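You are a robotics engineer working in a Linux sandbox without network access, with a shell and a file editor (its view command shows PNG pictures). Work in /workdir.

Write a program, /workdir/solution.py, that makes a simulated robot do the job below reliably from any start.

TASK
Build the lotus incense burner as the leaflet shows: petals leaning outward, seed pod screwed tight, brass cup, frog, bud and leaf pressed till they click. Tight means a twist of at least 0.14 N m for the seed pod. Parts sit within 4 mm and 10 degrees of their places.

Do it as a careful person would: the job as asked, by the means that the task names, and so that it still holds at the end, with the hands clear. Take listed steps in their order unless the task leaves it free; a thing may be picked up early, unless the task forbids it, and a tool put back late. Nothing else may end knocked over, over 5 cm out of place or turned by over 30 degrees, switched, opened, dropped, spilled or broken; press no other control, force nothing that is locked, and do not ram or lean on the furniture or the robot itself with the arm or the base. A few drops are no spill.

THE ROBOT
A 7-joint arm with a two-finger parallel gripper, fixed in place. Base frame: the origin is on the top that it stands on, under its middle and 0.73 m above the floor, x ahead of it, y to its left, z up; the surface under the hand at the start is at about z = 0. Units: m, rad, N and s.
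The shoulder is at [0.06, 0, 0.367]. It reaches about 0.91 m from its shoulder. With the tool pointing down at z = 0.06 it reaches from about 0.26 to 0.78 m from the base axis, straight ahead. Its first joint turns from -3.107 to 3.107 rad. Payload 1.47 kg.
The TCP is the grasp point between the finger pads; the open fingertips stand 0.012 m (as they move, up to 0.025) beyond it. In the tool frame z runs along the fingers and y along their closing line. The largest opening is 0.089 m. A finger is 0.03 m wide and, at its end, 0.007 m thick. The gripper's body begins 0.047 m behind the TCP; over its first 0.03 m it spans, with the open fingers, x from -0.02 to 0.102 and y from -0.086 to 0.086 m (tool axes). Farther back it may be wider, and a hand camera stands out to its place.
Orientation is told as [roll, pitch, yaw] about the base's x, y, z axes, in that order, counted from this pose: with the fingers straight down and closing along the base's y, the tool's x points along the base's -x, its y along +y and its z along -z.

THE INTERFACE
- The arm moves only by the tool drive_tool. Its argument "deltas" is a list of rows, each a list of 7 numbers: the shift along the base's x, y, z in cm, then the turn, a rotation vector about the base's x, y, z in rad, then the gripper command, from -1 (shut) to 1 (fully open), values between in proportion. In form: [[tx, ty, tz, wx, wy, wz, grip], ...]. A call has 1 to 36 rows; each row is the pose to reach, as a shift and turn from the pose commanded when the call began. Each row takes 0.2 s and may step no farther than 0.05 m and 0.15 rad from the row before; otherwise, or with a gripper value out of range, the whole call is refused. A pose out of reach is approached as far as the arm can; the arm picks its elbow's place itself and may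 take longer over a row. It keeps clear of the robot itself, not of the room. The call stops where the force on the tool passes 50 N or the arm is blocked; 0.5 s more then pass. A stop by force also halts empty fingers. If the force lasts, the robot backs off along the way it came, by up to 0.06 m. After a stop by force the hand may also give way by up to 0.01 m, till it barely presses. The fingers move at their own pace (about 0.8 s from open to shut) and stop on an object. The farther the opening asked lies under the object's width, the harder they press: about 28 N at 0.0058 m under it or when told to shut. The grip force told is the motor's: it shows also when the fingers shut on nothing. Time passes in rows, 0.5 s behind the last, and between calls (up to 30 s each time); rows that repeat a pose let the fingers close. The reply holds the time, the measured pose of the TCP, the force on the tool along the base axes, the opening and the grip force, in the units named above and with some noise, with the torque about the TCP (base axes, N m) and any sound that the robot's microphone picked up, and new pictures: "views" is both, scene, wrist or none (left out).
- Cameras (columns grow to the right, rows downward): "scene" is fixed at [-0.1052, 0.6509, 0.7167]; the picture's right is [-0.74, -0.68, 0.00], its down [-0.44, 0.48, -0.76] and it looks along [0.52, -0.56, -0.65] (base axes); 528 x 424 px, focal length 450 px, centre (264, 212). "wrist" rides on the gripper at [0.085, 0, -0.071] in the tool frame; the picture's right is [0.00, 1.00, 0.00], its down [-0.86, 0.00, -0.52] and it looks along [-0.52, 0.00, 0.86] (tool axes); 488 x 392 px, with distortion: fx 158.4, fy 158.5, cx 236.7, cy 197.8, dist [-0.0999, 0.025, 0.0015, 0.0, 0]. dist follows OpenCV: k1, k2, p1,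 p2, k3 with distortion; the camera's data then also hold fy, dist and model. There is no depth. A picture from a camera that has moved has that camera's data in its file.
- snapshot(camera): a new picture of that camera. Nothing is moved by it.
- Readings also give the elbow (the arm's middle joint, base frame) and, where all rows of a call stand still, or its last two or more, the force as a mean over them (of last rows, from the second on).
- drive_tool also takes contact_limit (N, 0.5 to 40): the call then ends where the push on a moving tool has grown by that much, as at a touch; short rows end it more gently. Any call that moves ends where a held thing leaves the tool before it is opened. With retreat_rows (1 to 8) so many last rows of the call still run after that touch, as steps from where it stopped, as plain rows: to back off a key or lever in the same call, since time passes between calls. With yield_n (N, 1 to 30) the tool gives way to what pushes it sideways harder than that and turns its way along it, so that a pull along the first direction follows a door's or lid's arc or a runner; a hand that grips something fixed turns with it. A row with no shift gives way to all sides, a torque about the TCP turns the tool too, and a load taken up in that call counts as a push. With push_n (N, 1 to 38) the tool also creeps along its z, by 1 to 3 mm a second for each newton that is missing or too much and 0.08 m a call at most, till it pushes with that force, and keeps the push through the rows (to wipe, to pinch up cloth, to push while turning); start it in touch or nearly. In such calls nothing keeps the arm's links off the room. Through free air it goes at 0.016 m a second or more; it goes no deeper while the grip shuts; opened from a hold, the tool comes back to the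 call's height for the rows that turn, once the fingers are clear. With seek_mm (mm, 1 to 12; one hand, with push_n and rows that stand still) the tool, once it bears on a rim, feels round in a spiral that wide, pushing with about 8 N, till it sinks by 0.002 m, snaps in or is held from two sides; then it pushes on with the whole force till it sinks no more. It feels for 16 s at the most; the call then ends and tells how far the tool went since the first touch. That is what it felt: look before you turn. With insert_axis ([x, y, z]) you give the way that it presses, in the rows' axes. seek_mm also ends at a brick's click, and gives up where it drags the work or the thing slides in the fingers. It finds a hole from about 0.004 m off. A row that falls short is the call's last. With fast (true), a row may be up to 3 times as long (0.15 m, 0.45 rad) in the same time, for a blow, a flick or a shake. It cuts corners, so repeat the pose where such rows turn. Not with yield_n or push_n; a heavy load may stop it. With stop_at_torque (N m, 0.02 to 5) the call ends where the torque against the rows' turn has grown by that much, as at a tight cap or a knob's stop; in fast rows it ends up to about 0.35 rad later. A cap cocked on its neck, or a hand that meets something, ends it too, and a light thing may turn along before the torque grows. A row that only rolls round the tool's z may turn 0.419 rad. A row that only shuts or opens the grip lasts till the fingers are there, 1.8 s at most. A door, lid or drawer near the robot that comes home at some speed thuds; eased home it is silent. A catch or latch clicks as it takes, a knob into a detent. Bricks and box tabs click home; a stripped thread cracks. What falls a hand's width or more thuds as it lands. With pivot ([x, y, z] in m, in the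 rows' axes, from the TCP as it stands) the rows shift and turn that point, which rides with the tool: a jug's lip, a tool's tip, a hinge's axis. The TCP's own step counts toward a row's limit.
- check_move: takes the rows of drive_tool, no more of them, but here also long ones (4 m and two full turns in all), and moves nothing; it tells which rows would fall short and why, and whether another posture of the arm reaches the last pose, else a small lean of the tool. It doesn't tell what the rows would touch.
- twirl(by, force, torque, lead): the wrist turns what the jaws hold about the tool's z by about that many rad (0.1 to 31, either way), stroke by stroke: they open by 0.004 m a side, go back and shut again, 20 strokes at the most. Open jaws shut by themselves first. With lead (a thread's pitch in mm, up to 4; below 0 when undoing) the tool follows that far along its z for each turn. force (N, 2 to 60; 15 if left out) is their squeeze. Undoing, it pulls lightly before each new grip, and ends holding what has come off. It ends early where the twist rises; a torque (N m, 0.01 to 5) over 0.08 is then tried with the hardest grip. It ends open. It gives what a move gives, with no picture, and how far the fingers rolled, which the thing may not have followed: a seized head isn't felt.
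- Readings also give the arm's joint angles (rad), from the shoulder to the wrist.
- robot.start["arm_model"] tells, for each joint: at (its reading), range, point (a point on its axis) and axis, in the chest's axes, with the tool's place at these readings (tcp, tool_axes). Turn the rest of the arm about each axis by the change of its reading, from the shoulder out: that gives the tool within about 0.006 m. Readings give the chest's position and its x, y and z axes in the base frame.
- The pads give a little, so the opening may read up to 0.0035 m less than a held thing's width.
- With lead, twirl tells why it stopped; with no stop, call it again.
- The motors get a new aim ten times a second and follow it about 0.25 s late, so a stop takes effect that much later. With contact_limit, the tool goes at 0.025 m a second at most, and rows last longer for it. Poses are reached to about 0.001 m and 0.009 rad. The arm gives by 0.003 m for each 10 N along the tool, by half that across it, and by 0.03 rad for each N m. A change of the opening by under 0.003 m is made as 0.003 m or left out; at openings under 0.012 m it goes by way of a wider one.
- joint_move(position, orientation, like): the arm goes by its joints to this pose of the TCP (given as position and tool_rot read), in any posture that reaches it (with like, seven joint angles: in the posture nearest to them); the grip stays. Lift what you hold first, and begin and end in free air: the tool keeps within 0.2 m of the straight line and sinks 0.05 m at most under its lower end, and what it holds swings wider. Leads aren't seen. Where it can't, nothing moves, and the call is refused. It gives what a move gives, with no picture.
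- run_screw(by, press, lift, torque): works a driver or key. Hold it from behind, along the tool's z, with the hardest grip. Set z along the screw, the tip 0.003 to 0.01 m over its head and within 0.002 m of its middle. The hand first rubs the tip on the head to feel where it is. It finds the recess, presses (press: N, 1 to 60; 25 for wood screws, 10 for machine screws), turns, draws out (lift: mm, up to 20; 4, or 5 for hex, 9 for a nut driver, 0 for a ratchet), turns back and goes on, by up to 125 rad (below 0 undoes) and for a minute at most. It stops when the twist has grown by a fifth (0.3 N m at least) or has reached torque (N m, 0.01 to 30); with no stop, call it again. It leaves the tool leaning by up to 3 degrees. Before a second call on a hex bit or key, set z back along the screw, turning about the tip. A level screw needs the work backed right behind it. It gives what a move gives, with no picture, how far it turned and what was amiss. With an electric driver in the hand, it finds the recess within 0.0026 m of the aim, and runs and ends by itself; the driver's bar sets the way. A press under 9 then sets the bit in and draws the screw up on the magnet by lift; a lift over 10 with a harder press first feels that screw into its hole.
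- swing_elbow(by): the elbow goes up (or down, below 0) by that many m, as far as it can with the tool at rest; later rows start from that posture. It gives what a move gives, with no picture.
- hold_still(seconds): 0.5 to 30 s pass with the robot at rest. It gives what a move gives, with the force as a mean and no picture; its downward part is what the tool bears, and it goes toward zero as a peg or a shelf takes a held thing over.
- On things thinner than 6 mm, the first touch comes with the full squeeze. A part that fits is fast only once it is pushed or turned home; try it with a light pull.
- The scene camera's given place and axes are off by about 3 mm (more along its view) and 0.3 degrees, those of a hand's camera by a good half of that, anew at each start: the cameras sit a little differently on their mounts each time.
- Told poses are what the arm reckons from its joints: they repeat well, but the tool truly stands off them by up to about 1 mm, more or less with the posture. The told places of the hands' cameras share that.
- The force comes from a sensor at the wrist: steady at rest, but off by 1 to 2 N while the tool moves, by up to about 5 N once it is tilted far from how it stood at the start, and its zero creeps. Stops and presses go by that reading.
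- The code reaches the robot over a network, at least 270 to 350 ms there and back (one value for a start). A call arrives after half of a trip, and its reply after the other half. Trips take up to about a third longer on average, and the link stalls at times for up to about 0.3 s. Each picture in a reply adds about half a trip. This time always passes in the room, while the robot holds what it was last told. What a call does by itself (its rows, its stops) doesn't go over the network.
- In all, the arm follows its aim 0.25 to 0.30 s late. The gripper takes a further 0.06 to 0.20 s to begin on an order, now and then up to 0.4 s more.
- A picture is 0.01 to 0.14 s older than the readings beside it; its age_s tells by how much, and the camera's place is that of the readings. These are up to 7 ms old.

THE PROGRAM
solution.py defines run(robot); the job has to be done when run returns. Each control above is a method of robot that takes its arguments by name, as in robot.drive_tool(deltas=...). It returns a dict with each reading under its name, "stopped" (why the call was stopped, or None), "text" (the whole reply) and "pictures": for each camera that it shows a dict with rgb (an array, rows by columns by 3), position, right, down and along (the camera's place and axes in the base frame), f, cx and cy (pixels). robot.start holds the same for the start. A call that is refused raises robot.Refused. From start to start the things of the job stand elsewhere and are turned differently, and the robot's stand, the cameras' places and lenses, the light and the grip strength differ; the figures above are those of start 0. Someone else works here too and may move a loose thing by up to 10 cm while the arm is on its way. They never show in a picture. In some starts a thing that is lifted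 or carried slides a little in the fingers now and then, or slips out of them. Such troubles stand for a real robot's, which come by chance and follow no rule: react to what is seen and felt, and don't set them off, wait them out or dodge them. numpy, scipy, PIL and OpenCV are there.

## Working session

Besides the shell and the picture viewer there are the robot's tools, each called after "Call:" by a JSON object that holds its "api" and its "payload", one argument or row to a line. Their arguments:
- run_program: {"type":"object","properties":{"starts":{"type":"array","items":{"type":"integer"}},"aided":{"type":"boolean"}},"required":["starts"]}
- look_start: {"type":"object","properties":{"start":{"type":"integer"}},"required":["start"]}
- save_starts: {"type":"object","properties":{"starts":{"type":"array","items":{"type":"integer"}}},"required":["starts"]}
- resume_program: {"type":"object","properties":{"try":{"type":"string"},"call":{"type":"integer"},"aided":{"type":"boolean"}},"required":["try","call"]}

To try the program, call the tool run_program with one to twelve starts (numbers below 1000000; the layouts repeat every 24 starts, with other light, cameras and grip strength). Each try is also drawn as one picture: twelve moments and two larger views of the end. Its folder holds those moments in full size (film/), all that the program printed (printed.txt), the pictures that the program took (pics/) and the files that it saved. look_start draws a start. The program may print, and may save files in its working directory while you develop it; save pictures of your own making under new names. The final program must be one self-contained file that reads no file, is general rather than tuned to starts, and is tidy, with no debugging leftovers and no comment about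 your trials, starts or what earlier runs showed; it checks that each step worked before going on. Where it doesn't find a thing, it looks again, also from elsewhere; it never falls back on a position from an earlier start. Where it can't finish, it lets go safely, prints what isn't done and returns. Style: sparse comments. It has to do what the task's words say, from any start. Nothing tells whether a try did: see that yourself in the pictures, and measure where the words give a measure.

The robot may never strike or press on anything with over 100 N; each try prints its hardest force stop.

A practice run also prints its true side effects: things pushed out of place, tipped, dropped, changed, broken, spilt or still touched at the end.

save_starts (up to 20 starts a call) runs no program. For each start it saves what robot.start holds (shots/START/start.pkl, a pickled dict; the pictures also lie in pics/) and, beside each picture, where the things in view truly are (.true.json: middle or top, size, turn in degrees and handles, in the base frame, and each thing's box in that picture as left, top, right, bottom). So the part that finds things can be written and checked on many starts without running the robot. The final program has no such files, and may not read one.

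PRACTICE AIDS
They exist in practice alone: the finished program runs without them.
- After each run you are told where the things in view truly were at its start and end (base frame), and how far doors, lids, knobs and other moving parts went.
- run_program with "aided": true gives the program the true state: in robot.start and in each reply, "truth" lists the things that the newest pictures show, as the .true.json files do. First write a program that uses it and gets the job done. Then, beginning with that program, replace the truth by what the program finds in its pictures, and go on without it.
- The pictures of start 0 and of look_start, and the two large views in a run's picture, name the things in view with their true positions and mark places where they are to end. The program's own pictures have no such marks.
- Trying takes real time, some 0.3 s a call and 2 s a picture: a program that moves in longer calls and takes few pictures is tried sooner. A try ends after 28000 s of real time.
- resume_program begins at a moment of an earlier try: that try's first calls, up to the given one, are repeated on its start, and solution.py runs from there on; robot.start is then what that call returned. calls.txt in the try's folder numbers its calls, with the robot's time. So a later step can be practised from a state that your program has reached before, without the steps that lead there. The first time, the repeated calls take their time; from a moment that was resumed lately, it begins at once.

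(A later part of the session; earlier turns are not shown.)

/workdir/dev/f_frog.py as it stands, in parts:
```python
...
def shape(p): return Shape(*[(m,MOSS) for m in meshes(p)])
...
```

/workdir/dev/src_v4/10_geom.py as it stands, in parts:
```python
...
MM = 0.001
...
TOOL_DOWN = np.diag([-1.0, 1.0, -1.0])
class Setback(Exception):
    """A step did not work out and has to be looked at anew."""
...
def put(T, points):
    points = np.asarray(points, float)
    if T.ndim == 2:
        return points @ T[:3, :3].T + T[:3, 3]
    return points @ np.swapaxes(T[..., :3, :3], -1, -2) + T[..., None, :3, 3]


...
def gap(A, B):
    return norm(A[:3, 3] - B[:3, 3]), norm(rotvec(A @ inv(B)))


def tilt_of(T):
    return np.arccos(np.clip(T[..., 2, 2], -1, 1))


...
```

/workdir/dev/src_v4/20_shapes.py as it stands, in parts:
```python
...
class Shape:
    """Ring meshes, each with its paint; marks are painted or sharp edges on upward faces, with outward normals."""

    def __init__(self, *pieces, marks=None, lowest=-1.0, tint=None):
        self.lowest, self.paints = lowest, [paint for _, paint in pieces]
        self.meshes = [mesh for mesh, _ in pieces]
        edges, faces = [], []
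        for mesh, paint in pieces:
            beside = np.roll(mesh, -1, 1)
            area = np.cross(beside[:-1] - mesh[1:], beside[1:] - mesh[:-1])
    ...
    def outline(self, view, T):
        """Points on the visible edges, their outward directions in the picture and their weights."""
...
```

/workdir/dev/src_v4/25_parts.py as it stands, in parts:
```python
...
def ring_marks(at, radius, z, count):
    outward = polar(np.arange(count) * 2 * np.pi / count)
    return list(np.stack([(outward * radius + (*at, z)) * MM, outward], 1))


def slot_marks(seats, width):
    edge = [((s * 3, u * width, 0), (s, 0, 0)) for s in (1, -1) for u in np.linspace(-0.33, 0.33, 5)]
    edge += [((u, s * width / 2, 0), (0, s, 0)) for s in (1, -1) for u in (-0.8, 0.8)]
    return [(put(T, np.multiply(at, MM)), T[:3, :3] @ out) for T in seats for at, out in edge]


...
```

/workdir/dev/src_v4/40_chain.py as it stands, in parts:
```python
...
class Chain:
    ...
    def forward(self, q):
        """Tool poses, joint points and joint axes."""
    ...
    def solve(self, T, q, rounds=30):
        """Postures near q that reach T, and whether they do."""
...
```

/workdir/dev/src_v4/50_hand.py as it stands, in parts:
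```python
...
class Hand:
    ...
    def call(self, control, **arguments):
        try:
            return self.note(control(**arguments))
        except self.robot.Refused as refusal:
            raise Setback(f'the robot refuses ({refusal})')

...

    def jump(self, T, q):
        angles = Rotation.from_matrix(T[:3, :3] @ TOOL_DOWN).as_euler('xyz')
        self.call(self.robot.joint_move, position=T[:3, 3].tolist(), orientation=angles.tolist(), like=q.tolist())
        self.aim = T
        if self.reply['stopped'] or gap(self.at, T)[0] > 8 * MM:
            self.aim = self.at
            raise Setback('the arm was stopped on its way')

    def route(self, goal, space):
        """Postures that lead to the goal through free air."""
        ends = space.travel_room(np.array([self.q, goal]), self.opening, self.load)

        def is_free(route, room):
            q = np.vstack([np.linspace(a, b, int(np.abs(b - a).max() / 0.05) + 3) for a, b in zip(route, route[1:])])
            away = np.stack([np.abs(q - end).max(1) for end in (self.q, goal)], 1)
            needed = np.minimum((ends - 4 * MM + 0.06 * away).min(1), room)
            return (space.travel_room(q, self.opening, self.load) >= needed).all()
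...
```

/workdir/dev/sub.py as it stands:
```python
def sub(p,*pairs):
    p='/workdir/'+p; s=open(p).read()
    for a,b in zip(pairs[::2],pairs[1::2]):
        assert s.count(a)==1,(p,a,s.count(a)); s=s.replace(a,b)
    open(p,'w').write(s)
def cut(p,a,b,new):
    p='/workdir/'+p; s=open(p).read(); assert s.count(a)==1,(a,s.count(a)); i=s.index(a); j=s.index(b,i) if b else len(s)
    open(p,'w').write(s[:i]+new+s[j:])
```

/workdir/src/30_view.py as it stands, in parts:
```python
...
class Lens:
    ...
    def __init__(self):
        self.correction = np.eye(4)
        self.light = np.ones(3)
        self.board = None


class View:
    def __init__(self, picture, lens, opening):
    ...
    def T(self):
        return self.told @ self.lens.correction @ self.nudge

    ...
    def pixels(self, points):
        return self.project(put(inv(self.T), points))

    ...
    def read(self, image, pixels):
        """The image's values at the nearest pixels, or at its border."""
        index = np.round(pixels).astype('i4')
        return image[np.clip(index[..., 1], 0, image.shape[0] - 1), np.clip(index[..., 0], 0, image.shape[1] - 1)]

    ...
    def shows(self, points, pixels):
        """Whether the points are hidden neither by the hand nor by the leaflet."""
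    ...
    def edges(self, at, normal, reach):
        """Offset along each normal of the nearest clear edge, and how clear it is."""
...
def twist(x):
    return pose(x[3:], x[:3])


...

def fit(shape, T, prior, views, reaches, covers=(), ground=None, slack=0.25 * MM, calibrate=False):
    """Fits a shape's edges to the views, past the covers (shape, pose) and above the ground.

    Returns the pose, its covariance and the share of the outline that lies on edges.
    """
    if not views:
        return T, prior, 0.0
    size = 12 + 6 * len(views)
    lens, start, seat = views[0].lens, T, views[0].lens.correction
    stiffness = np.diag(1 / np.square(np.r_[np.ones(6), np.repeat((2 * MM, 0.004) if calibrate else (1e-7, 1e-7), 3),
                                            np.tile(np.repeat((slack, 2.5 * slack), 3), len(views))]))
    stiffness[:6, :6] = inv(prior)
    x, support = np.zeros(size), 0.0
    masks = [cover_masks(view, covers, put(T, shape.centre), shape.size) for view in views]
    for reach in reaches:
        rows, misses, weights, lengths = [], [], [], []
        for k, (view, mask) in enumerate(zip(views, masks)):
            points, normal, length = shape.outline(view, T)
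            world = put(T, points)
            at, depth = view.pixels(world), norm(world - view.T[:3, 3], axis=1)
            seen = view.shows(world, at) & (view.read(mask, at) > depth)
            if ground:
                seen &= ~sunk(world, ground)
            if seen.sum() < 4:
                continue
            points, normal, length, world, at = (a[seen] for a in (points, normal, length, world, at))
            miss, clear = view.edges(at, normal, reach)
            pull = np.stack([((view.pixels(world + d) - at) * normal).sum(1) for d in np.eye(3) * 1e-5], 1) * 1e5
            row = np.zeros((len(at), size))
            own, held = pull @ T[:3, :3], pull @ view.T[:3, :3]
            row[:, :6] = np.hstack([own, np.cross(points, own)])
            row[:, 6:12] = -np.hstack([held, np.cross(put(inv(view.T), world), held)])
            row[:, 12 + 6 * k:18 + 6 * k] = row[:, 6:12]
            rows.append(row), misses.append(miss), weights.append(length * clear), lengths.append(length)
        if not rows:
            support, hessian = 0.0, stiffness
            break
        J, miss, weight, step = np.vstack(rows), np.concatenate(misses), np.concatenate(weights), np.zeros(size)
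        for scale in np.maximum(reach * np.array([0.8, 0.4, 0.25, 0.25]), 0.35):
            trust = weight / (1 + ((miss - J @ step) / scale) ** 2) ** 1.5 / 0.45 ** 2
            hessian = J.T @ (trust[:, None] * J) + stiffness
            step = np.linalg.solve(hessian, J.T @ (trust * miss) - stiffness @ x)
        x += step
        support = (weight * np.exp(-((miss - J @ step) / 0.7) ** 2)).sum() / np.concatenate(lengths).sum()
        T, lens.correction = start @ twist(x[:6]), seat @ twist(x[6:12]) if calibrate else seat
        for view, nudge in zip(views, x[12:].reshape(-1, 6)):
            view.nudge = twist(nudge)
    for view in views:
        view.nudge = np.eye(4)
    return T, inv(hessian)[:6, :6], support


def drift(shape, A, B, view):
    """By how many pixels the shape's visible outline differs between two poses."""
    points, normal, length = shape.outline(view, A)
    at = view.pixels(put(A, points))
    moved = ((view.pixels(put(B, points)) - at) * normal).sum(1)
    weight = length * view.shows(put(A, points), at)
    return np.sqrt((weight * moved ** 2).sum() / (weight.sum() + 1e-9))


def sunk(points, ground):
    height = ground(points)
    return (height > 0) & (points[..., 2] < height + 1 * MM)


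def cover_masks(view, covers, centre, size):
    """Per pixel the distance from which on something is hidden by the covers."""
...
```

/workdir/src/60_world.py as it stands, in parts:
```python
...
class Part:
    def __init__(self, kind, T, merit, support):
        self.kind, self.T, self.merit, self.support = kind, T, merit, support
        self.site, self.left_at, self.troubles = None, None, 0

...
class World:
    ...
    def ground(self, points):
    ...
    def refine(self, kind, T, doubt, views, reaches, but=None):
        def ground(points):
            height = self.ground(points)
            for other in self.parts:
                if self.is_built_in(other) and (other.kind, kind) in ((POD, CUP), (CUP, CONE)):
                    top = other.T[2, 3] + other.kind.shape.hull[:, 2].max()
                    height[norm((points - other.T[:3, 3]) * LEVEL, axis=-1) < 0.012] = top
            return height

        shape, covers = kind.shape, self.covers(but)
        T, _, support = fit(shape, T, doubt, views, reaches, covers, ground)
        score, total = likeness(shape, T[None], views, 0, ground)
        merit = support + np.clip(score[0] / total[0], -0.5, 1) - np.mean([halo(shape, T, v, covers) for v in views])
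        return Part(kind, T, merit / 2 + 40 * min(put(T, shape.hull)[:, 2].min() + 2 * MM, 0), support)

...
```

```bash
cd /workdir; cat dev/trace.py dev/dbg.py dev/env.py dev/sub.py; cat dev/l.sh; cat dev/t_lay.py; ls runs | tail -30; df -h /workdir | tail -1
```

```text
def _trace():
    import traceback,resource
    n=[0]; LOG=open('log.txt','w'); OBS={}
    def log(*a): print(*a,file=LOG,flush=True)
    globals()['log']=log
    def wrap(cls,name,after=None,before=None,say=False):
        f=getattr(cls,name)
        def g(self,*a,**k):
            if before: before(self,*a,**k)
            try: r=f(self,*a,**k)
            except Setback as e:
                if say: log(f'! #{n[0]-1} c{calls[0]}',name,e)
                raise
            if after: after(self,r,*a,**k)
            return r
        setattr(cls,name,g)
    pic0=Scout.picture; calls=[0]
    def pic(self,reply=None):
        reply=reply or self.hand.drive([self.hand.aim],views='wrist'); v=pic0(self,reply); v.n=n[0]; W=self.world
        keep(reply,f'{n[0]:03d}',light=self.lens.light,corr=self.lens.correction); n[0]+=1; return v
    Scout.picture=pic
    def state(S,tag):
        W=S.world; pickle.dump(dict(light=S.lens.light,corr=S.lens.correction,dish=W.dish.T,racks=[(r.shape is PINK_RACK,r.T) for r in W.racks],leaflet=W.leaflet,wall=W.wall,q=S.hand.q,snags=W.snags,haunts=W.haunts,
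            parts=[(p.kind.name,p.T,W.is_built_in(p) and p.site.seat) for p in W.parts],clutter=S.clutter.points.astype('f2')),open(f'{tag}.state','wb'))
    def I(v,k=1000): return ','.join(f'{x*k:.0f}' for x in v)
    def F(v,k=1000): return ','.join(f'{x*k:.1f}' for x in v)
    def desc(T): return f'{I(T[:3,3])} t{tilt_of(T)/DEG:.0f} y{heading(T[:3,0])/DEG:.0f}'
    wrap(Scout,'survey',lambda S,r:(keep(S.hand.robot.start,'start'),state(S,'survey'),log('survey',S.hand.reply['t'],len(S.world.racks),' '.join(p.kind.name[:2]+f'{p.merit*100:.0f}/{tilt_of(p.T)/DEG:.0f}' for p in S.world.parts))))
    wrap(Scout,'inspect',lambda S,r,p:(state(S,f'{n[0]:03d}'),log(f'#{n[0]} c{calls[0]} t{S.hand.reply["t"]:.0f} {p.kind.name} {desc(p.T)} m{p.merit:.2f} v{len(r)}')))
    wrap(Scout,'update',lambda S,r,p,v:r or log(f'! #{n[0]-1} forgot {p.kind.name} {desc(p.T)}'))
    wrap(Scout,'search_for',lambda S,r,k,near=None:log(f'  found #{n[0]-1}',desc(S.world.parts[-1].T),f'm{S.world.parts[-1].merit:.2f}'),say=True)
    def planned(P,r,*a):
        if r is None: log('! no plan',f'{time.process_time()-P.t0:.0f}s'); return
        L=inv(r.site.T)@r.leave[0]
        log(f'  {"re"*bool(a)}plan {r.cost:.1f}','dish' if r.site.fixture is P.world.dish else 'rack' if r.site.fixture else 'spot',desc(r.site.T),'lean',r.take and f'{180-tilt_of(r.take[0])/DEG:.0f}',f'{180-tilt_of(r.leave[0])/DEG:.0f} pad',I(put(inv(L),r.grips.hold)),'tab'*int(r.grips.hold[2]<0),'out' if L[0,0]>0 else 'in',f'{time.process_time()-P.t0:.0f}s')
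    for nm in('plan','replan'): wrap(Planner,nm,planned,lambda P,*a:setattr(P,'t0',time.process_time()))
    wrap(Planner,'drag',lambda P,r:log('! drag',r and I(r[2])))
    wrap(Worker,'confirm',lambda K,r,p,h,v:log(f'  confirm #{v[-1].n}',F(r[:3,3])) if norm(r[:3,3])>.001 else 0)
    wrap(Worker,'pick',lambda K,r,p,pl,v:log(f'  held #{n[0]-1} w{K.hand.width*1000:.1f} s{K.held.support:.2f}',F(put(K.held.in_tool,pl.grips.hold)),I(rotvec(K.held.in_tool@inv(K.was)),1/DEG)),lambda K,p,pl,v:setattr(K,'was',inv(pl.take[0])@p.T))
    def observed(K,r,site,*a,**k):
        p=K.held.part; R=inv(site.T)@p.T; low=(0,0,0) if p.kind.spins else (0,0,-TAB)
        OBS[n[0]-1]=(p.kind.name,p.T,site.T); pickle.dump(OBS,open('obs.pkl','wb'))
        log(f'   #{n[0]-1} h{r*1000:.1f}',F(put(R,low)[:2]),'r',F(rotvec(R)[:2 if p.kind.round else 3],1/DEG),f's{K.ss*100:.0f} f{K.fs*100:.0f} F',I(K.hand.force,1),f'L{K.lim}' if K.hand.reply['stopped'] else '')
    wrap(Worker,'observe',observed); wrap(Worker,'push',before=lambda K,s,f,force:setattr(Worker,'lim',force))
    fit0=fit; last=[0]
    def fit1(shape,*a,**k):
        r=fit0(shape,*a,**k); last[0]=r
        if shape in(HUB,PINK_RACK,WHITE_RACK): Worker.fs=r[2]
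        else: Worker.ss=r[2]
        return r
    globals()['fit']=fit1; Worker.fs=Worker.ss=Worker.lim=0
    def seated(S,r,p,site,v,but):
        R=inv(site.T)@r.T; log(f'  seated #{n[0]-1} s{r.support:.2f} m{r.merit:.2f}/{p.merit:.2f}',F(R[:3,3]),'r',F(rotvec(R),1/DEG))
    wrap(Scout,'measure',seated)
    def ticked(J,r,st,p,site): log(f'TICK {p.kind.name} #{n[0]-1} c{calls[0]} t{J.hand.reply["t"]:.0f}')
    wrap(Job,'tick',ticked)
    def reached(K,T,P,v,*a):
        R=inv(P.step.sites[0].T)@P.part.T; log(f'  down #{n[0]-1} lean {180-tilt_of(T)/DEG:.0f} part',F(R[:3,3]),'r',F(rotvec(R),1/DEG))
    wrap(Worker,'reach_down',reached); wrap(Worker,'is_tight',lambda K,r,w:log('  tight',r,K.hand.reply['torque'],K.hand.force,calls[0]-K.c0),lambda K,w:setattr(K,'c0',calls[0]))
    def driven(H,r,path,**k):
        if H.opening==0 and H.width<.002 and k.get('contact_limit') and r['stopped']: log('    press',k['contact_limit'],F(H.at[:3,3]-fingertip(0)*UP),'F',I(H.force,1))
    wrap(Hand,'drive',driven)
    def noted(H,r,reply):
        calls[0]+=1
        x=[l[:130] for l in extra(reply) if l and not l.startswith(('stopped in row','mean force','picture','wrist','scene','pics','age','strokes'))]
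        if x and H.__dict__.get('aim') is not None: log('    ',*x)
    wrap(Hand,'note',noted); wrap(Hand,'can_move',lambda *a:calls.__setitem__(0,calls[0]+1))
    for nm in('advance','recover'): wrap(Job,nm,say=True)
    b0=Job.build
    def build(J):
        try: b0(J); log('DONE')
        except Setback: raise
        except Exception: log('! '+traceback.format_exc()); print(traceback.format_exc()[-300:])
        finally: log('end',J.hand.reply['t'],f'cpu {time.process_time():.0f} mem {resource.getrusage(0).ru_maxrss//1024}'); J.scout.clutter and state(J.scout,'end')
    Job.build=build
    globals()['print']=lambda *a,**k:__import__('builtins').print(*a,**k) if k or not ': ' in str(a[0]) or 'Not' in str(a[0]) or 'Error' in str(a[0]) else None
_trace()
import pickle, time
np.set_printoptions(precision=2, suppress=True, linewidth=170)
def extra(r): return [l[:230] for l in r['text'].split('\n') if not l.startswith(('t:','position','tool_rot','contact_f','torque','grip_w','grasp_f','joint','elbow','chest','truth'))]
def brief(tag,r): print(tag,'p',r['position'],'F',r['contact_force'],'T',r['torque'],'w',r['grip_width'],extra(r))
def keep(r,name,**kw):
    d={k:v for k,v in r.items() if k not in('text','pictures')}; d.update(kw)
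    d['pictures']={c:{**p,'rgb':cv2.imencode('.png',p['rgb'])[1]} for c,p in r['pictures'].items()}
    pickle.dump(d,open(name+'.rec','wb'))
def load(f):
    d=pickle.load(open(f,'rb'))
    for p in d['pictures'].values():
        if p['rgb'].ndim<3: p['rgb']=cv2.imdecode(p['rgb'],1)
    return d
KINDS={'small pink petal':PINK_PETAL,'large white petal':WHITE_PETAL,'seed pod':POD,'brass incense cup':CUP,'incense cone':CONE,'burner frog':FROG,'lotus bud':BUD,'lotus leaf':LEAF}
def overlay(v,sets,N=260,pad=8):
    allp=np.vstack([s[0] for s in sets]); lo=np.maximum(allp.min(0)-pad,0); hi=np.minimum(allp.max(0)+pad,v.rgb.shape[1::-1])
    c=(lo+hi)/2; half=max((hi-lo).max()/2,10); k=N/(2*half)
    M=np.array([[k,0,N/2-k*c[0]],[0,k,N/2-k*c[1]]])
    im=cv2.warpAffine(np.clip(v.rgb*(125/v.lens.light),0,255).astype('u1'),M,(N,N),flags=cv2.INTER_CUBIC)
    for uv,col in sets:
        for p in uv@M[:,:2].T+M[:,2]: cv2.circle(im,tuple(int(round(x*16)) for x in np.clip(p,-1e4,1e4)),14,col,-1,cv2.LINE_AA,4)
    return im
def over(v,shape,T,N=260,text='',pad=8):
    P=shape.outline(v,T)[0]
    im=overlay(v,[(v.pixels(put(T,P if len(P) else shape.points[::9])),(255,0,0))],N,pad); cv2.putText(im,text,(2,12),0,.42,(255,255,0),1); return im
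import glob,os,sys
os.chdir('/workdir')
exec(compile(''.join(open(f).read() for f in sorted(glob.glob('src/*.py')))+open('dev/dbg.py').read(),'src','exec'))
def grid(ims,c):
    ims=list(ims)
    while len(ims)%c: ims.append(np.zeros_like(ims[0]))
    return np.vstack([np.hstack(ims[i:i+c]) for i in range(0,len(ims),c)])
def show(ims,c,name='a'): cv2.imwrite(f'view/{name}.png',grid(ims,c)[:,:,::-1])
RUNS=sorted(glob.glob('runs/01[23]_start*'))
def dataset(d):
    lens=Lens(); recs=[load(f) for f in sorted(glob.glob(d+'/[0-9]*.rec'))]
    V=[View(r['pictures']['wrist'],lens,r['grip_width']) for r in recs]
    sv=[v for v,r in zip(V,recs) if 'target' not in r]; lens.light=table_colour(sv)
    near={}
    for v,r in zip(V,recs):
        if 'target' in r: near.setdefault((r['target']['name'],tuple(r['target']['centre'])),(r['target'],[]))[1].append(v)
    return lens,sv,list(near.values()),pickle.load(open(d+'/truth.pkl','rb'))
def truth_poses(t):
    K=KINDS[t['name']]; c=np.array(t['centre']); S=K.shape
    if 'petal' in t['name']: Rs=[yawed(t['yaw']*DEG)@pitched(t['tilt']*DEG)] if t['tilt']<100 else [yawed((t['yaw']+a)*DEG)@pitched(-t['tilt']*DEG) for a in range(0,360,10)]
    elif K is FROG: Rs=[yawed((t['yaw']-90)*DEG)]
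    else: Rs=[yawed(a*DEG)@pitched(t['tilt']*DEG) for a in (range(0,360,10) if t['tilt']>10 else [0])]
    return K,[shift(c)@R@shift(-S.centre) for R in Rs]
BYNAME={K.name:K for K in KINDS.values()}
def heightmap(W,pts,k=400):
    im=np.zeros((int(.9*k),int(1.5*k),3),'u1'); F=inv(shift(W.dish.T[:3,3])@yawed(heading(W.wall[:3,0])))
    def px(p): q=put(F,p); return np.c_[(.75-q[:,1])*k,(.45-q[:,0])*k].astype(int)
    pts=pts[np.argsort(pts[:,2])]
    cols=cv2.applyColorMap(np.clip(pts[:,2:]/.17*255,0,255).astype('u1'),cv2.COLORMAP_JET)[:,0,::-1]
    for p,c in zip(px(pts),cols): cv2.circle(im,tuple(map(int,p)),2,tuple(map(int,c)),-1)
    for sh,T in W.covers()+[(f.shape,f.T) for f in [W.dish,*W.racks]]+[(LEAFLET,W.leaflet),(PLATE,np.eye(4))]:
        cv2.polylines(im,[cv2.convexHull(px(put(T,sh.hull)).astype('i4'))],True,(255,255,255))
    cv2.circle(im,tuple(map(int,px(W.chain.foot[None])[0])),int(.066*k),(255,0,255))
    return im
def state(d,tag='survey'):
    s=pickle.load(open(f'{d}/{tag}.state','rb')); lens=Lens(); lens.light,lens.correction=s['light'],s['corr']
    W=World(Chain(load(d+'/start.rec')),lens); W.dish=Fixture(DISH,HUB,s['dish']); W.leaflet,W.wall=s['leaflet'],s['wall']; lens.board=W.leaflet@pitched(28.5*DEG)
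    W.racks=[Fixture(*[PINK_RACK if p else WHITE_RACK]*2,T) for p,T in s['racks']]
    for n,T,seat in s['parts']:
        p=Part(BYNAME[n],T,.8,.8); W.parts.append(p)
        if seat is not False: p.site=Site(W.dish,seat,0)
    W.haunts=s.get('haunts') or [p.heart for p in W.parts if p.kind is not CUP]
    K=Clutter(W); K.points=s['clutter'].astype(float); W.q=s['q']
    return W,K
def view(d,n,lens):
    r=load(f'{d}/{int(n):03d}.rec'); v=View(r['pictures']['wrist'],lens,r['grip_width']); v.r=r
    v.tool=frame(Rotation.from_euler('xyz',r['tool_rot']).as_matrix()@TOOL_DOWN,r['position']); return v
def surveyed(d):
    """World, survey views and true hearts of any run with a survey"""
    if os.path.exists(d+'/survey.state'):
        W,K=state(d); n=int(sorted(glob.glob(d+'/[0-9]*.state')+['z/015.x'])[0].split('/')[-1][:3])-2
        return W,[view(d,i,W.lens) for i in range(n)],{p.kind:p.heart for p in W.parts[::-1]}
    lens,V,near,truth=dataset(d); w=pickle.load(open(d+'/world.pkl','rb')); lens.correction=w[4]
    W=World(Chain(load(d+'/start.rec')),lens); W.dish=Fixture(DISH,HUB,w[0]); W.leaflet,W.wall=w[2],w[3]; lens.board=W.leaflet@pitched(28.5*DEG)
    W.racks=[Fixture(*[PINK_RACK if put(inv(W.leaflet),T[:3,3])[1]<0 else WHITE_RACK]*2,T) for T in w[1]]
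    W.parts=[Part(BYNAME[x[0]],x[1],.8,.8) for x in w[5]]
    W.haunts=[p.heart for p in W.parts if p.kind is not CUP]
    return W,V,{KINDS[t['name']]:np.array(t['centre']) for t in truth if t['name'] in KINDS}
def sub(p,*pairs):
    p='/workdir/'+p; s=open(p).read()
    for a,b in zip(pairs[::2],pairs[1::2]):
        assert s.count(a)==1,(p,a,s.count(a)); s=s.replace(a,b)
    open(p,'w').write(s)
def cut(p,a,b,new):
    p='/workdir/'+p; s=open(p).read(); assert s.count(a)==1,(a,s.count(a)); i=s.index(a); j=s.index(b,i) if b else len(s)
    open(p,'w').write(s[:i]+new+s[j:])
#!/bin/bash
# l.sh 019/31 [from-pattern] [lines]: log without the observation lines
awk '!/^   #/ && !/fingers rolled: 9/' runs/${1/\//_start}/log.txt | awk -v p="${2:-.}" '$0~p{f=1} f' | head -${3:-70} | cut -c1-${W:-120}
exec(open('dev/env.py').read())
# offline: plan the whole job on each layout from the survey state of a run
def play(d):
    W,K=state(d); out=[]; q=W.q
    for row in STEPS:
        st=Step(W.dish,0,*row); o=''
        for _ in range(4*len(st.sites)+2):
            if not st.sites or not W.loose(st.kind): break
            p=min(W.loose(st.kind),key=lambda p:(p.troubles,tilt_of(p.T)>.2)); p.troubles+=1; P=Planner(K,st,p,q); t0=time.time(); pl=P.plan(); os.environ.get("FH") and print(st.kind.name,pl and round(pl.cost,1),round(time.time()-t0,1),o,flush=True)
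            if pl is None or pl.cost>9:
                if any(x.troubles<p.troubles for x in W.loose(st.kind)): o+=' skip'; continue
                dr=(pl is None or pl.cost>20) and tilt_of(p.T)>.2 and P.drag()
                if dr: p.T=shift(dr[2])@p.T; o+=' DRAG'; continue
            if pl is None: o+=f' NONE{(p.heart*1000).astype(int)}t{tilt_of(p.T)/DEG:.0f}'; continue
            s=pl.site; q=pl.leave[1]; p.T=s.T; p.troubles-=1; c=pl.leave and 180-tilt_of(pl.leave[0])/DEG
            if s.fixture is W.dish:
                o+=f' D{pl.cost:.0f}/{c:.0f}'
                if st.fasten:
                    top=st.kind.shape.points; top=top[norm(top*LEVEL,axis=1)<.01,2].max()*UP+5*MM*UP
                    r=Planner(K,st,p,q).reach_down(put(p.T,24*MM*UP if st.kind is POD else top),P.grips.wide if st.kind is POD else 0,30*(st.kind not in(POD,CUP)),-8*MM*UP)
                    o+=f'p{180-tilt_of(r[0])/DEG:.0f}' if r else 'NOPRESS'
                p.site=s; st.sites.remove(s)
            elif s.fixture: o+=f' r{pl.cost:.0f}'
            else:
                o+=f' s{pl.cost:.0f}'
                if not st.kind.spins and tilt_of(p.T)<2 : p.T=shift(p.heart*LEVEL)@yawed(heading(p.T[:3,1])-np.pi/2)@st.kind.resting(st.kind.lies[0],W.ground(p.heart[None])[0])
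        out.append(st.kind.name.split()[-1 if 'petal' not in st.kind.name else 0]+o+(' UNDONE' if st.sites else ''))
    print(d[5:],'|'.join(out),flush=True)
import faulthandler; os.environ.get("FH") and faulthandler.dump_traceback_later(int(os.environ["FH"]),exit=True)
for d in sys.argv[1:]: play(d)
013_start44
013_start47
014_start30
015_start30
016_start30
017_start30
017_start31
018_start30
018_start31
018_start33
019_start30
019_start31
019_start33
019_start34
020_start30
021_start30
022_start30
023_start30
024_start33
024_start43
025_start48
025_start49
025_start50
025_start51
025_start52
025_start53
026_start52
027_start52
028_start52
029_start52
/dev/vda        252G  4.5G   77G   6% /
```

```bash
cd /workdir; cat dev/e_jump.py dev/e_late.py dev/obs.py; cp -r src dev/src_v5; for s in 48 49 50 51 52 53; do echo $s $(grep -c TICK runs/025_start$s/log.txt) $(tail -1 runs/025_start$s/log.txt); done; dev/l.sh 025/51 . 130 | cut -c1-100
```

```text
def run(robot):
    hand = Hand(robot); C = hand.chain; space = Space(C); R = np.random.default_rng(5); data = []
    def jump(q, depth=0):
        T = C.forward(np.array([q]))[0][0]; q0 = hand.q.copy()
        try: hand.jump(T, np.array(q)); ok = 'ok'
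        except Setback as e: ok = str(e)
        data.append((q0, np.array(q), ok, hand.q.copy(), depth))
        if ok != 'ok' and depth < 4:
            jump((q0 + q) / 2, depth + 1); jump(q, depth + 1)
    jump(np.array([0.3, -0.09, 0.3, 2.2, -0.8, 0.1, -0.43]))
    jump(np.array([0.2, -0.1, 0, 1.8, 0, 1.2, 0])); n = 0
    while n < 120:
        q = np.clip(hand.q * 0.6 + np.array([0, 0, 0, 2.2, 0, 0.6, 0]) * 0.4 + R.normal(0, (0.6, 0.35, 0.9, 0.5, 0.9, 0.6, 1.2)), C.low + 0.15, C.high - 0.15)
        path = np.linspace(hand.q, q, 12); P = C.forward(path)[0][:, :3, 3]
        if space.travel_room(path, 0.089, np.zeros((0, 3))).min() < 0.02 or P[:, 2].min() < 0.32 or norm(P[:, :2], axis=1).max() > 0.64 or len(hand.legs(hand.q, q)) > 1: 
            n += 0.002; continue
        jump(q); n += 1
    pickle.dump(data, open('jumps.pkl', 'wb'))
    for k in range(5): print(k, sum(x[4] == k for x in data), sum(x[4] == k and x[2] != 'ok' for x in data))
STEPS = STEPS[:2] + STEPS[4:]
exec(open('dev/env.py').read())
# usage: obs.py RUN n.. : zoom on the held part with its fitted outline (red) and the site's opening (cyan)
ims=[]
for a in sys.argv[1:]:
    if not a.isdigit(): d=glob.glob('runs/'+a.replace('/','_start'))[0]; O=pickle.load(open(d+'/obs.pkl','rb')); continue
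    n=int(a); r=load(f'{d}/{n:03d}.rec'); L=Lens(); L.light,L.correction=r['light'],r['corr']; v=view(d,n,L)
    name,T,S=O[n][:3]; sh=BYNAME[name].shape; P=sh.outline(v,T)[0][::2]; w=.008 if 'white' in name else .006
    im=overlay(v,[(v.pixels(put(T,P)),(255,0,0)),(v.pixels(put(S,lattice((-.003,.003),(-w,w),[0]))),(0,255,255))],int(os.environ.get('N',240)),int(os.environ.get('PAD',22))); cv2.putText(im,a,(2,12),0,.45,(255,255,0),1); ims.append(im)
show(ims,min(len(ims),int(os.environ.get('C',6))))
48 1 end 1274.1 cpu 182 mem 347
49 5 end 1651.6 cpu 419 mem 359
50 1 end 1766.9 cpu 336 mem 331
51 10 end 3194.2 cpu 563 mem 350
52 5 end 1515.3 cpu 379 mem 362
53 4 end 1666.9 cpu 392 mem 333
survey 52.8 2 se89/1 bu82/3 le78/2 fr71/1 pi82/52 pi89/69 pi85/68 pi90/70 pi70/7 wh92/46 wh88/45 wh9
#15 c33 t78 seed pod 328,-125,20 t1 y173 m0.90 v2
  plan -0.2 dish 264,67,41 t0 y2 lean 8 8 pad -0,-0,13  out 0s
  held #18 w36.6 s0.82 0.0,0.2,13.4 1,-1,2
  seated #27 s0.70 m0.76/0.76 -0.3,-0.2,4.7 r -0.3,0.0,-0.6
#28 c59 t131 seed pod 263,67,46 t0 y1 m0.76 v2
  down #29 lean 0 part 0.5,0.1,5.1 r 0.5,-1.3,-1.1
     fingers rolled: 0.541 stopped: the twist at the wrist rose to the torque asked for
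  tight True [-0.05, -0.15, 0.39] [-2.6 -2.2  7.5] 13
TICK seed pod #32 c89 t260
#35 c93 t267 brass cup 339,-379,-0 t1 y-138 m0.78 v2
  plan 1.2 dish 265,67,76 t0 y1 lean 22 23 pad 8,-0,23  out 0s
  held #38 w17.8 s0.71 8.2,0.0,23.2 1,2,0
  seated #46 s0.66 m0.72/0.72 0.4,0.3,-2.7 r -0.2,2.3,-0.0
#47 c120 t321 brass cup 264,67,74 t3 y1 m0.72 v2
  down #48 lean 0 part 0.2,-0.0,-2.1 r -0.1,3.5,0.1
    press 3 264.9,67.0,96.7 F -1,0,1
     heard: snap
    press 14 264.9,66.9,95.5 F -1,-0,1
TICK brass cup #48 c130 t344
#51 c134 t352 pink petal 178,-118,20 t4 y-0 m0.92 v2
  plan 0.8 dish 255,91,41 t0 y109 lean 22 18 pad -4,-0,17  out 0s
  held #54 w33.7 s0.79 -4.6,0.2,16.7 2,1,-1
  seated #60 s0.80 m0.64/0.92 -0.3,-0.5,0.5 r 0.3,3.6,1.0
TICK pink petal #60 c157 t402
#63 c164 t416 pink petal 483,-164,7 t69 y34 m0.89 v2
  plan 5.6 rack 248,-151,20 t0 y-180 lean 3 72 pad -4,-0,22  out 2s
  held #66 w34.4 s0.85 -4.3,-0.2,22.2 -0,0,0
  seated #75 s0.96 m0.97/0.97 0.4,-0.3,-0.1 r 0.1,3.3,-0.7
#76 c195 t482 pink petal 248,-150,20 t3 y179 m0.97 v2
  plan 0.7 dish 256,42,41 t0 y-107 lean 21 24 pad 11,0,14  in 0s
  held #79 w33.7 s0.88 11.3,0.3,12.8 -0,1,-0
  seated #86 s0.93 m0.45/0.97 0.3,0.0,2.6 r -0.4,1.8,-0.1
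TICK pink petal #86 c217 t531
#89 c222 t540 pink petal 400,-132,6 t69 y-13 m0.88 v2
  plan 5.5 rack 178,-253,20 t0 y-0 lean 3 66 pad -0,0,22  out 2s
! #92 c234 advance the fingers did not close on the pink petal
#95 c240 t579 pink petal 67,-279,7 t69 y-1 m0.91 v2
  plan 4.7 rack 248,-151,20 t0 y180 lean 45 24 pad -11,0,19  in 2s
  held #98 w34.0 s0.90 -11.7,0.2,18.8 -1,1,-1
! #98 c254 advance the robot refuses (it found no way there; nothing moved)
  replan 3.5 rack 178,-185,20 t0 y180 lean None 25 pad -11,0,19  in 2s
! #99 c256 advance the robot refuses (it found no way there; nothing moved)
  replan 4.0 rack 178,-253,20 t0 y-0 lean None 25 pad -12,1,19  in 2s
! #100 c257 advance the robot refuses (it found no way there; nothing moved)
  replan 5.4 rack 248,-151,20 t0 y180 lean None 25 pad -12,1,19  in 2s
! #101 c258 advance the robot refuses (it found no way there; nothing moved)
  replan 5.7 rack 248,-219,20 t0 y-0 lean None 25 pad -12,1,19  in 2s
! #102 c260 advance the robot refuses (it found no way there; nothing moved)
  replan 6.1 rack 178,-185,20 t0 y180 lean None 26 pad -12,-0,19  in 2s
! #103 c264 advance the robot refuses (it found no way there; nothing moved)
  replan 6.6 rack 178,-253,20 t0 y-0 lean None 25 pad -12,0,19  in 2s
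! #104 c265 advance the robot refuses (it found no way there; nothing moved)
  replan 8.1 rack 248,-151,20 t0 y180 lean None 26 pad -12,0,19  in 4s
! #105 c266 advance the robot refuses (it found no way there; nothing moved)
  replan 8.2 rack 248,-219,20 t0 y-0 lean None 25 pad -12,0,19  in 4s
! #106 c267 advance the robot refuses (it found no way there; nothing moved)
  replan 8.6 rack 178,-185,20 t0 y180 lean None 26 pad -12,0,19  in 4s
! #107 c269 advance the robot refuses (it found no way there; nothing moved)
  replan 8.9 spot 254,363,29 t69 y-40 lean None 44 pad -11,0,19  in 4s
! #108 c272 advance the robot refuses (it found no way there; nothing moved)
  replan 8.6 spot 464,-183,9 t69 y-80 lean None 44 pad -11,-0,19  in 9s
  found #115 463,-183,7 t69 y-80 m0.90
#118 c294 t744 pink petal 463,-183,7 t70 y-82 m0.88 v2
  plan 5.9 rack 178,-253,20 t0 y-0 lean 4 66 pad 0,0,20  out 2s
  held #121 w33.3 s0.77 -0.8,0.0,20.1 3,1,0
! #121 c307 advance the robot refuses (it found no way there; nothing moved)
  replan 6.9 rack 248,-151,20 t0 y180 lean None 65 pad -1,-0,20  out 2s
  seated #152 s0.90 m0.94/0.94 0.1,0.1,-0.1 r 0.1,3.5,-1.0
#153 c353 t868 pink petal 249,-151,20 t4 y179 m0.94 v2
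  plan 6.1 dish 284,82,41 t0 y37 lean 14 18 pad -11,0,21  out 2s
  held #156 w34.0 s0.91 -11.1,0.2,20.3 1,1,-1
! #156 c364 advance the robot refuses (it found no way there; nothing moved)
  replan -3.1 dish 238,66,41 t0 y-179 lean None 17 pad -11,0,20  out 0s
  seated #163 s0.52 m0.58/0.94 0.4,-0.0,-0.7 r 1.7,0.7,-0.9
TICK pink petal #163 c379 t932
#166 c384 t941 pink petal 406,-247,9 t53 y-171 m0.85 v2
  plan 9.5 rack 178,-253,20 t0 y-0 lean 25 78 pad 0,-0,22  out 11s
  held #169 w33.7 s0.82 -0.8,0.5,21.4 1,-0,0
  seated #177 s0.88 m0.89/0.89 0.9,0.1,-0.4 r -0.5,2.6,0.5
#178 c415 t1022 pink petal 179,-253,19 t3 y0 m0.89 v2
  plan 1.6 dish 284,52,42 t0 y-35 lean 21 18 pad 11,-0,19  in 0s
  held #181 w33.7 s0.85 10.5,0.2,18.4 -0,-0,1
  seated #187 s0.86 m0.83/0.89 0.7,-0.4,2.0 r -0.1,3.9,-0.0
TICK pink petal #187 c437 t1076
#190 c441 t1084 pink petal 400,-133,6 t69 y-8 m0.86 v2
  plan 13.0 rack 248,-219,20 t0 y-0 lean 9 60 pad 4,-0,22  out 18s
! #193 c452 advance the fingers did not close on the pink petal
#196 c459 t1141 pink petal 400,-133,6 t69 y-7 m0.89 v2
  plan 14.1 spot 428,-178,9 t69 y0 lean 9 9 pad 11,-0,23 tab out 18s
  held #199 w11.8 s0.93 11.2,0.3,21.6 1,0,-1
  found #205 427,-178,7 t69 y-1 m0.89
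#208 c491 t1219 pink petal 427,-178,6 t69 y0 m0.89 v2
  plan 10.0 rack 178,-253,20 t0 y-0 lean 21 48 pad 4,-0,22  out 17s
  held #211 w33.7 s0.84 3.6,0.2,22.2 1,-1,-2
  seated #220 s0.87 m0.90/0.89 1.0,0.4,-0.3 r -0.4,2.4,0.3
#221 c521 t1300 pink petal 179,-252,20 t2 y0 m0.90 v2
  plan 2.7 dish 284,82,41 t0 y37 lean 26 24 pad 11,-0,22  in 2s
  held #224 w34.0 s0.86 10.5,0.5,21.9 -0,0,1
! #224 c533 advance the robot refuses (it found no way there; nothing moved)
  replan 2.2 dish 284,82,41 t0 y37 lean None 23 pad 10,1,21  in 2s
! #225 c534 advance the robot refuses (it found no way there; nothing moved)
  replan 4.0 dish 284,82,41 t0 y37 lean None 23 pad 10,1,21  in 2s
! #226 c535 advance the robot refuses (it found no way there; nothing moved)
  replan 4.0 rack 178,-116,20 t0 y-0 lean None 23 pad 10,1,21  in 2s
  seated #235 s0.79 m0.74/0.87 0.2,0.0,1.7 r 0.5,2.7,-1.0
#236 c551 t1371 pink petal 179,-115,20 t2 y-1 m0.87 v2
  plan 1.5 dish 284,82,41 t0 y37 lean 20 18 pad -11,-0,19  out 0s
  held #239 w33.7 s0.80 -10.5,-0.2,18.9 -1,-2,-0
  seated #245 s0.89 m0.89/0.87 -0.1,0.1,0.8 r 0.2,3.0,-1.1
TICK pink petal #245 c573 t1418
#248 c577 t1428 white petal 45,424,9 t51 y79 m0.92 v2
  plan 2.1 rack 193,410,20 t0 y4 lean 15 36 pad 7,-0,18  out 3s
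  held #251 w44.8 s0.76 6.0,-0.2,18.0 -0,2,-1
  seated #259 s0.89 m0.88/0.95 0.4,0.4,1.0 r 0.3,1.1,-0.4
#260 c603 t1487 white petal 193,411,20 t1 y3 m0.95 v2
  plan -0.7 dish 227,39,27 t0 y-143 lean 7 6 pad 0,0,16  in 0s
  held #263 w45.1 s0.82 -0.5,0.3,16.0 0,0,-0
! #263 c615 advance the robot refuses (it found no way there; nothing moved)
  replan -0.4 dish 225,93,27 t0 y145 lean None 6 pad -0,0,16  in 0s
! #264 c617 advance the robot refuses (it found no way there; nothing moved)
  replan 0.6 dish 276,111,27 t0 y73 lean None 6 pad 0,-0,16  in 0s
  seated #271 s0.97 m0.69/0.95 0.4,0.0,2.6 r -0.1,0.6,-0.2
TICK white petal #271 c629 t1553
#274 c633 t1560 white petal 294,217,25 t45 y109 m0.91 v2
  plan 4.3 rack 202,263,20 t0 y-176 lean 13 48 pad -10,-0,21  out 2s
! #277 c646 advance the fingers did not close on the white petal
#280 c652 t1605 white petal 100,339,9 t50 y108 m0.90 v2
  plan 2.6 rack 197,337,20 t0 y-176 lean 8 42 pad 4,0,18  out 3s
  held #283 w44.8 s0.82 4.2,0.4,17.5 0,1,-2
```

```bash
cd /workdir; cat > /tmp/p1.py <<'EOF'
exec(open('dev/sub.py').read())
# 1 joint moves
cut('src/50_hand.py','    def jump(self, T, q):','    def route(', '''    def jump(self, T, q, splits=4):
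        """A joint move; one that the robot refuses is made in halves."""
        angles = Rotation.from_matrix(T[:3, :3] @ TOOL_DOWN).as_euler('xyz')
        try:
            self.call(self.robot.joint_move, position=T[:3, 3].tolist(), orientation=angles.tolist(), like=q.tolist())
        except Setback:
            if not splits:
                raise
            middle = (self.q + q) / 2
            self.jump(self.chain.forward(middle[None])[0][0], middle, splits - 1)
            return self.jump(T, q, splits - 1)
        self.aim = T
        if self.reply['stopped'] or gap(self.at, T)[0] > 8 * MM:
            self.aim = self.at
            raise Setback('the arm was stopped on its way')

''')
# 2 swell
sub('src/25_parts.py',"return list(np.stack([(outward * radius + (*at, z)) * MM, outward], 1))","return list(np.stack([(outward * radius + (*at, z)) * MM, -outward], 1))",
 "[((s * 3, u * width, 0), (s, 0, 0))","[((s * 3, u * width, 0), (-s, 0, 0))","((u, s * width / 2, 0), (0, s, 0))","((u, s * width / 2, 0), (0, -s, 0))")
sub('src/20_shapes.py',"marks are painted or sharp edges on upward faces, with outward normals.","marks are the rims of holes in upward faces, with normals into the hole.")
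cut('src/30_view.py','def fit(shape','def drift(','''def fit(shape, T, prior, views, reaches, covers=(), ground=None, slack=0.25 * MM, calibrate=False):
    """Fits a shape's edges to the views, past the covers (shape, pose) and above the ground.

    Each view may be nudged by the slack, and may show the shape swollen by a part of a pixel.
    Returns the pose, the length of the visible outline and the share of it that lies on edges.
    """
    if not views:
        return T, 0.0, 0.0
    size = 12 + 7 * len(views)
    lens, start, seat = views[0].lens, T, views[0].lens.correction
    stiffness = np.diag(1 / np.square(np.r_[np.ones(6), np.repeat((2 * MM, 0.004) if calibrate else (1e-7, 1e-7), 3),
                                            np.tile([slack] * 3 + [2.5 * slack] * 3 + [0.35], len(views))]))
    stiffness[:6, :6] = inv(prior)
    x, visible, support = np.zeros(size), 0.0, 0.0
    masks = [cover_masks(view, covers, put(T, shape.centre), shape.size) for view in views]
    for reach in reaches:
        rows, misses, weights, visible, support = [], [], [], 0.0, 0.0
        for k, (view, mask) in enumerate(zip(views, masks)):
            points, normal, length = shape.outline(view, T)
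            world, first = put(T, points), 12 + 7 * k
            at, depth = view.pixels(world), norm(world - view.T[:3, 3], axis=1)
            seen = view.shows(world, at) & (view.read(mask, at) > depth)
            if ground:
                seen &= ~sunk(world, ground)
            if seen.sum() < 4:
                continue
            points, normal, length, world, at = (a[seen] for a in (points, normal, length, world, at))
            miss, clear = view.edges(at + x[first + 6] * normal, normal, reach)
            pull = np.stack([((view.pixels(world + d) - at) * normal).sum(1) for d in np.eye(3) * 1e-5], 1) * 1e5
            row = np.zeros((len(at), size))
            own, held = pull @ T[:3, :3], pull @ view.T[:3, :3]
            row[:, :6] = np.hstack([own, np.cross(points, own)])
            row[:, 6:12] = -np.hstack([held, np.cross(put(inv(view.T), world), held)])
            row[:, first:first + 6], row[:, first + 6] = row[:, 6:12], 1
            rows.append(row), misses.append(miss), weights.append(length * clear)
            visible += length.sum()
        if not rows:
            break
        J, miss, weight, step = np.vstack(rows), np.concatenate(misses), np.concatenate(weights), np.zeros(size)
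        for scale in np.maximum(reach * np.array([0.8, 0.4, 0.25, 0.25]), 0.35):
            trust = weight / (1 + ((miss - J @ step) / scale) ** 2) ** 1.5 / 0.45 ** 2
            step = np.linalg.solve(J.T @ (trust[:, None] * J) + stiffness, J.T @ (trust * miss) - stiffness @ x)
        x += step
        support = (weight * np.exp(-((miss - J @ step) / 0.7) ** 2)).sum() / visible
        T, lens.correction = start @ twist(x[:6]), seat @ twist(x[6:12]) if calibrate else seat
        for view, nudge in zip(views, x[12:].reshape(-1, 7)):
            view.nudge = twist(nudge[:6])
    for view in views:
        view.nudge = np.eye(4)
    return T, visible, support


''')
sub('src/60_world.py',"""    def __init__(self, kind, T, merit, support):
        self.kind, self.T, self.merit, self.support = kind, T, merit, support
""","""    def __init__(self, kind, T, merit, support, visible=0.0):
        self.kind, self.T, self.merit, self.support, self.visible = kind, T, merit, support, visible
""","        T, _, support = fit(shape, T, doubt, views, reaches, covers, ground)","        T, visible, support = fit(shape, T, doubt, views, reaches, covers, ground)",
"        return Part(kind, T, merit / 2 + 40 * min(put(T, shape.hull)[:, 2].min() + 2 * MM, 0), support)",
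"""        points = put(T, shape.hull)
        buried = np.mean(points[:, 2] < self.ground(points) - 3 * MM) * (tilt_of(T) > 0.35 or not kind.stem)
        return Part(kind, T, merit / 2 + 40 * min(points[:, 2].min() + 2 * MM, 0) - 0.5 * buried, support, visible)""")
EOF
python /tmp/p1.py; grep -n "kind.stem\|\.stem" src/*.py; grep -n "^   #" runs/025_start48/log.txt | sed -n 8,50p | cut -c1-90
```

```text
src/25_parts.py:60:        self.hold, self.stem, self.lies = self.holds[0][0], stem * MM, np.multiply(lies, DEG)
src/25_parts.py:70:        standing = [self.resting(0, height - self.stem)] if self.stem and height else []
src/60_world.py:221:        buried = np.mean(points[:, 2] < self.ground(points) - 3 * MM) * (tilt_of(T) > 0.35 or not kind.stem)
23:   #41 h10.8 -0.3,0.1 r -0.3,-0.1 s71 f90 F 0,-0,0 
24:   #42 h5.5 0.5,1.0 r 0.7,-8.3 s67 f89 F -0,-0,0 L3
25:   #43 h2.7 0.6,1.0 r 0.6,-8.1 s69 f88 F 0,-0,0 L5
26:   #44 h2.6 0.6,1.1 r 0.6,-8.1 s71 f88 F -0,-0,1 L5
27:   #45 h2.6 0.7,1.2 r 0.6,-8.1 s68 f88 F -0,-0,2 L9
28:   #46 h7.0 -0.1,-0.5 r 7.3,5.4 s46 f90 F 0,-0,0 
29:   #47 h0.7 0.9,-0.5 r -10.5,-14.0 s20 f92 F 0,-1,1 L3
30:   #48 h4.3 2.7,0.5 r -11.4,-16.9 s48 f92 F 1,-1,1 L5
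31:   #49 h10.3 3.5,1.7 r -10.6,-13.9 s51 f92 F -0,-0,-0 
32:   #50 h8.7 0.6,0.6 r 0.0,0.1 s74 f87 F 0,-0,1 L3
33:   #51 h10.8 0.6,0.7 r 0.2,-0.0 s77 f88 F 0,-0,0 
34:   #52 h4.5 -7.7,-3.9 r 8.8,15.2 s72 f87 F 0,-0,1 L3
37:   #55 h80.2 -0.2,-0.2 r -0.3,-0.2 s32 f90 F -0,-0,-0 
38:   #56 h28.4 0.1,-0.3 r 0.1,-0.1 s85 f88 F -0,-0,0 
39:   #57 h10.0 -0.2,0.2 r 0.2,-0.2 s60 f86 F -0,-0,-0 
40:   #58 h2.7 0.7,-0.2 r -0.2,-0.3 s78 f86 F -0,0,0 L3
41:   #59 h2.7 0.6,-0.3 r -0.1,-0.3 s44 f86 F -0,0,0 L5
46:   #67 h80.6 0.1,-2.1 r -3.8,1.9 s22 f90 F 0,-0,-2 
47:   #68 h16.2 4.7,8.2 r 4.4,-23.1 s14 f90 F 0,-0,-2 
100:   #121 h-0.3 -78.5,-0.3 r 1.0,-2.4 s79 f90 F 0,-0,-0 
101:   #122 h0.6 -22.6,-0.1 r -0.1,0.1 s85 f90 F 1,0,-0 
106:   #133 h80.0 -1.1,-1.6 r -0.6,0.5 s27 f90 F 0,-0,-2 
107:   #134 h22.4 0.6,0.8 r -0.4,0.1 s23 f90 F 0,-0,-1 
112:   #145 h0.2 -78.2,-0.3 r 0.0,-1.9 s81 f90 F 0,0,0 
113:   #146 h0.2 -22.3,0.4 r 0.1,-0.4 s94 f90 F -0,0,-0 
118:   #157 h79.2 -0.8,-1.0 r -0.2,1.3 s29 f90 F 0,-0,-2 
119:   #158 h21.8 -0.4,-0.3 r 0.1,-0.2 s23 f90 F 0,-0,-2 
124:   #169 h-0.5 -79.0,-0.3 r 1.5,-1.3 s84 f90 F 0,0,0 
125:   #170 h0.2 -22.0,0.7 r 0.3,0.4 s94 f90 F 0,0,0 
130:   #181 h79.7 -1.2,-1.8 r -0.5,1.0 s28 f90 F 0,-0,-1 
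131:   #182 h22.6 0.6,0.7 r 0.1,-0.2 s20 f90 F 0,-0,-1 
137:   #193 h-0.5 -78.9,-0.7 r -0.0,-2.1 s77 f90 F 0,0,1 
138:   #194 h0.3 -21.7,0.7 r 0.5,-0.3 s87 f90 F 0,0,1 
143:   #205 h79.6 -0.5,-1.8 r -0.8,0.6 s31 f90 F 0,0,-1 
144:   #206 h22.3 -0.1,0.1 r 0.1,-0.3 s23 f90 F 0,-0,-1 
```

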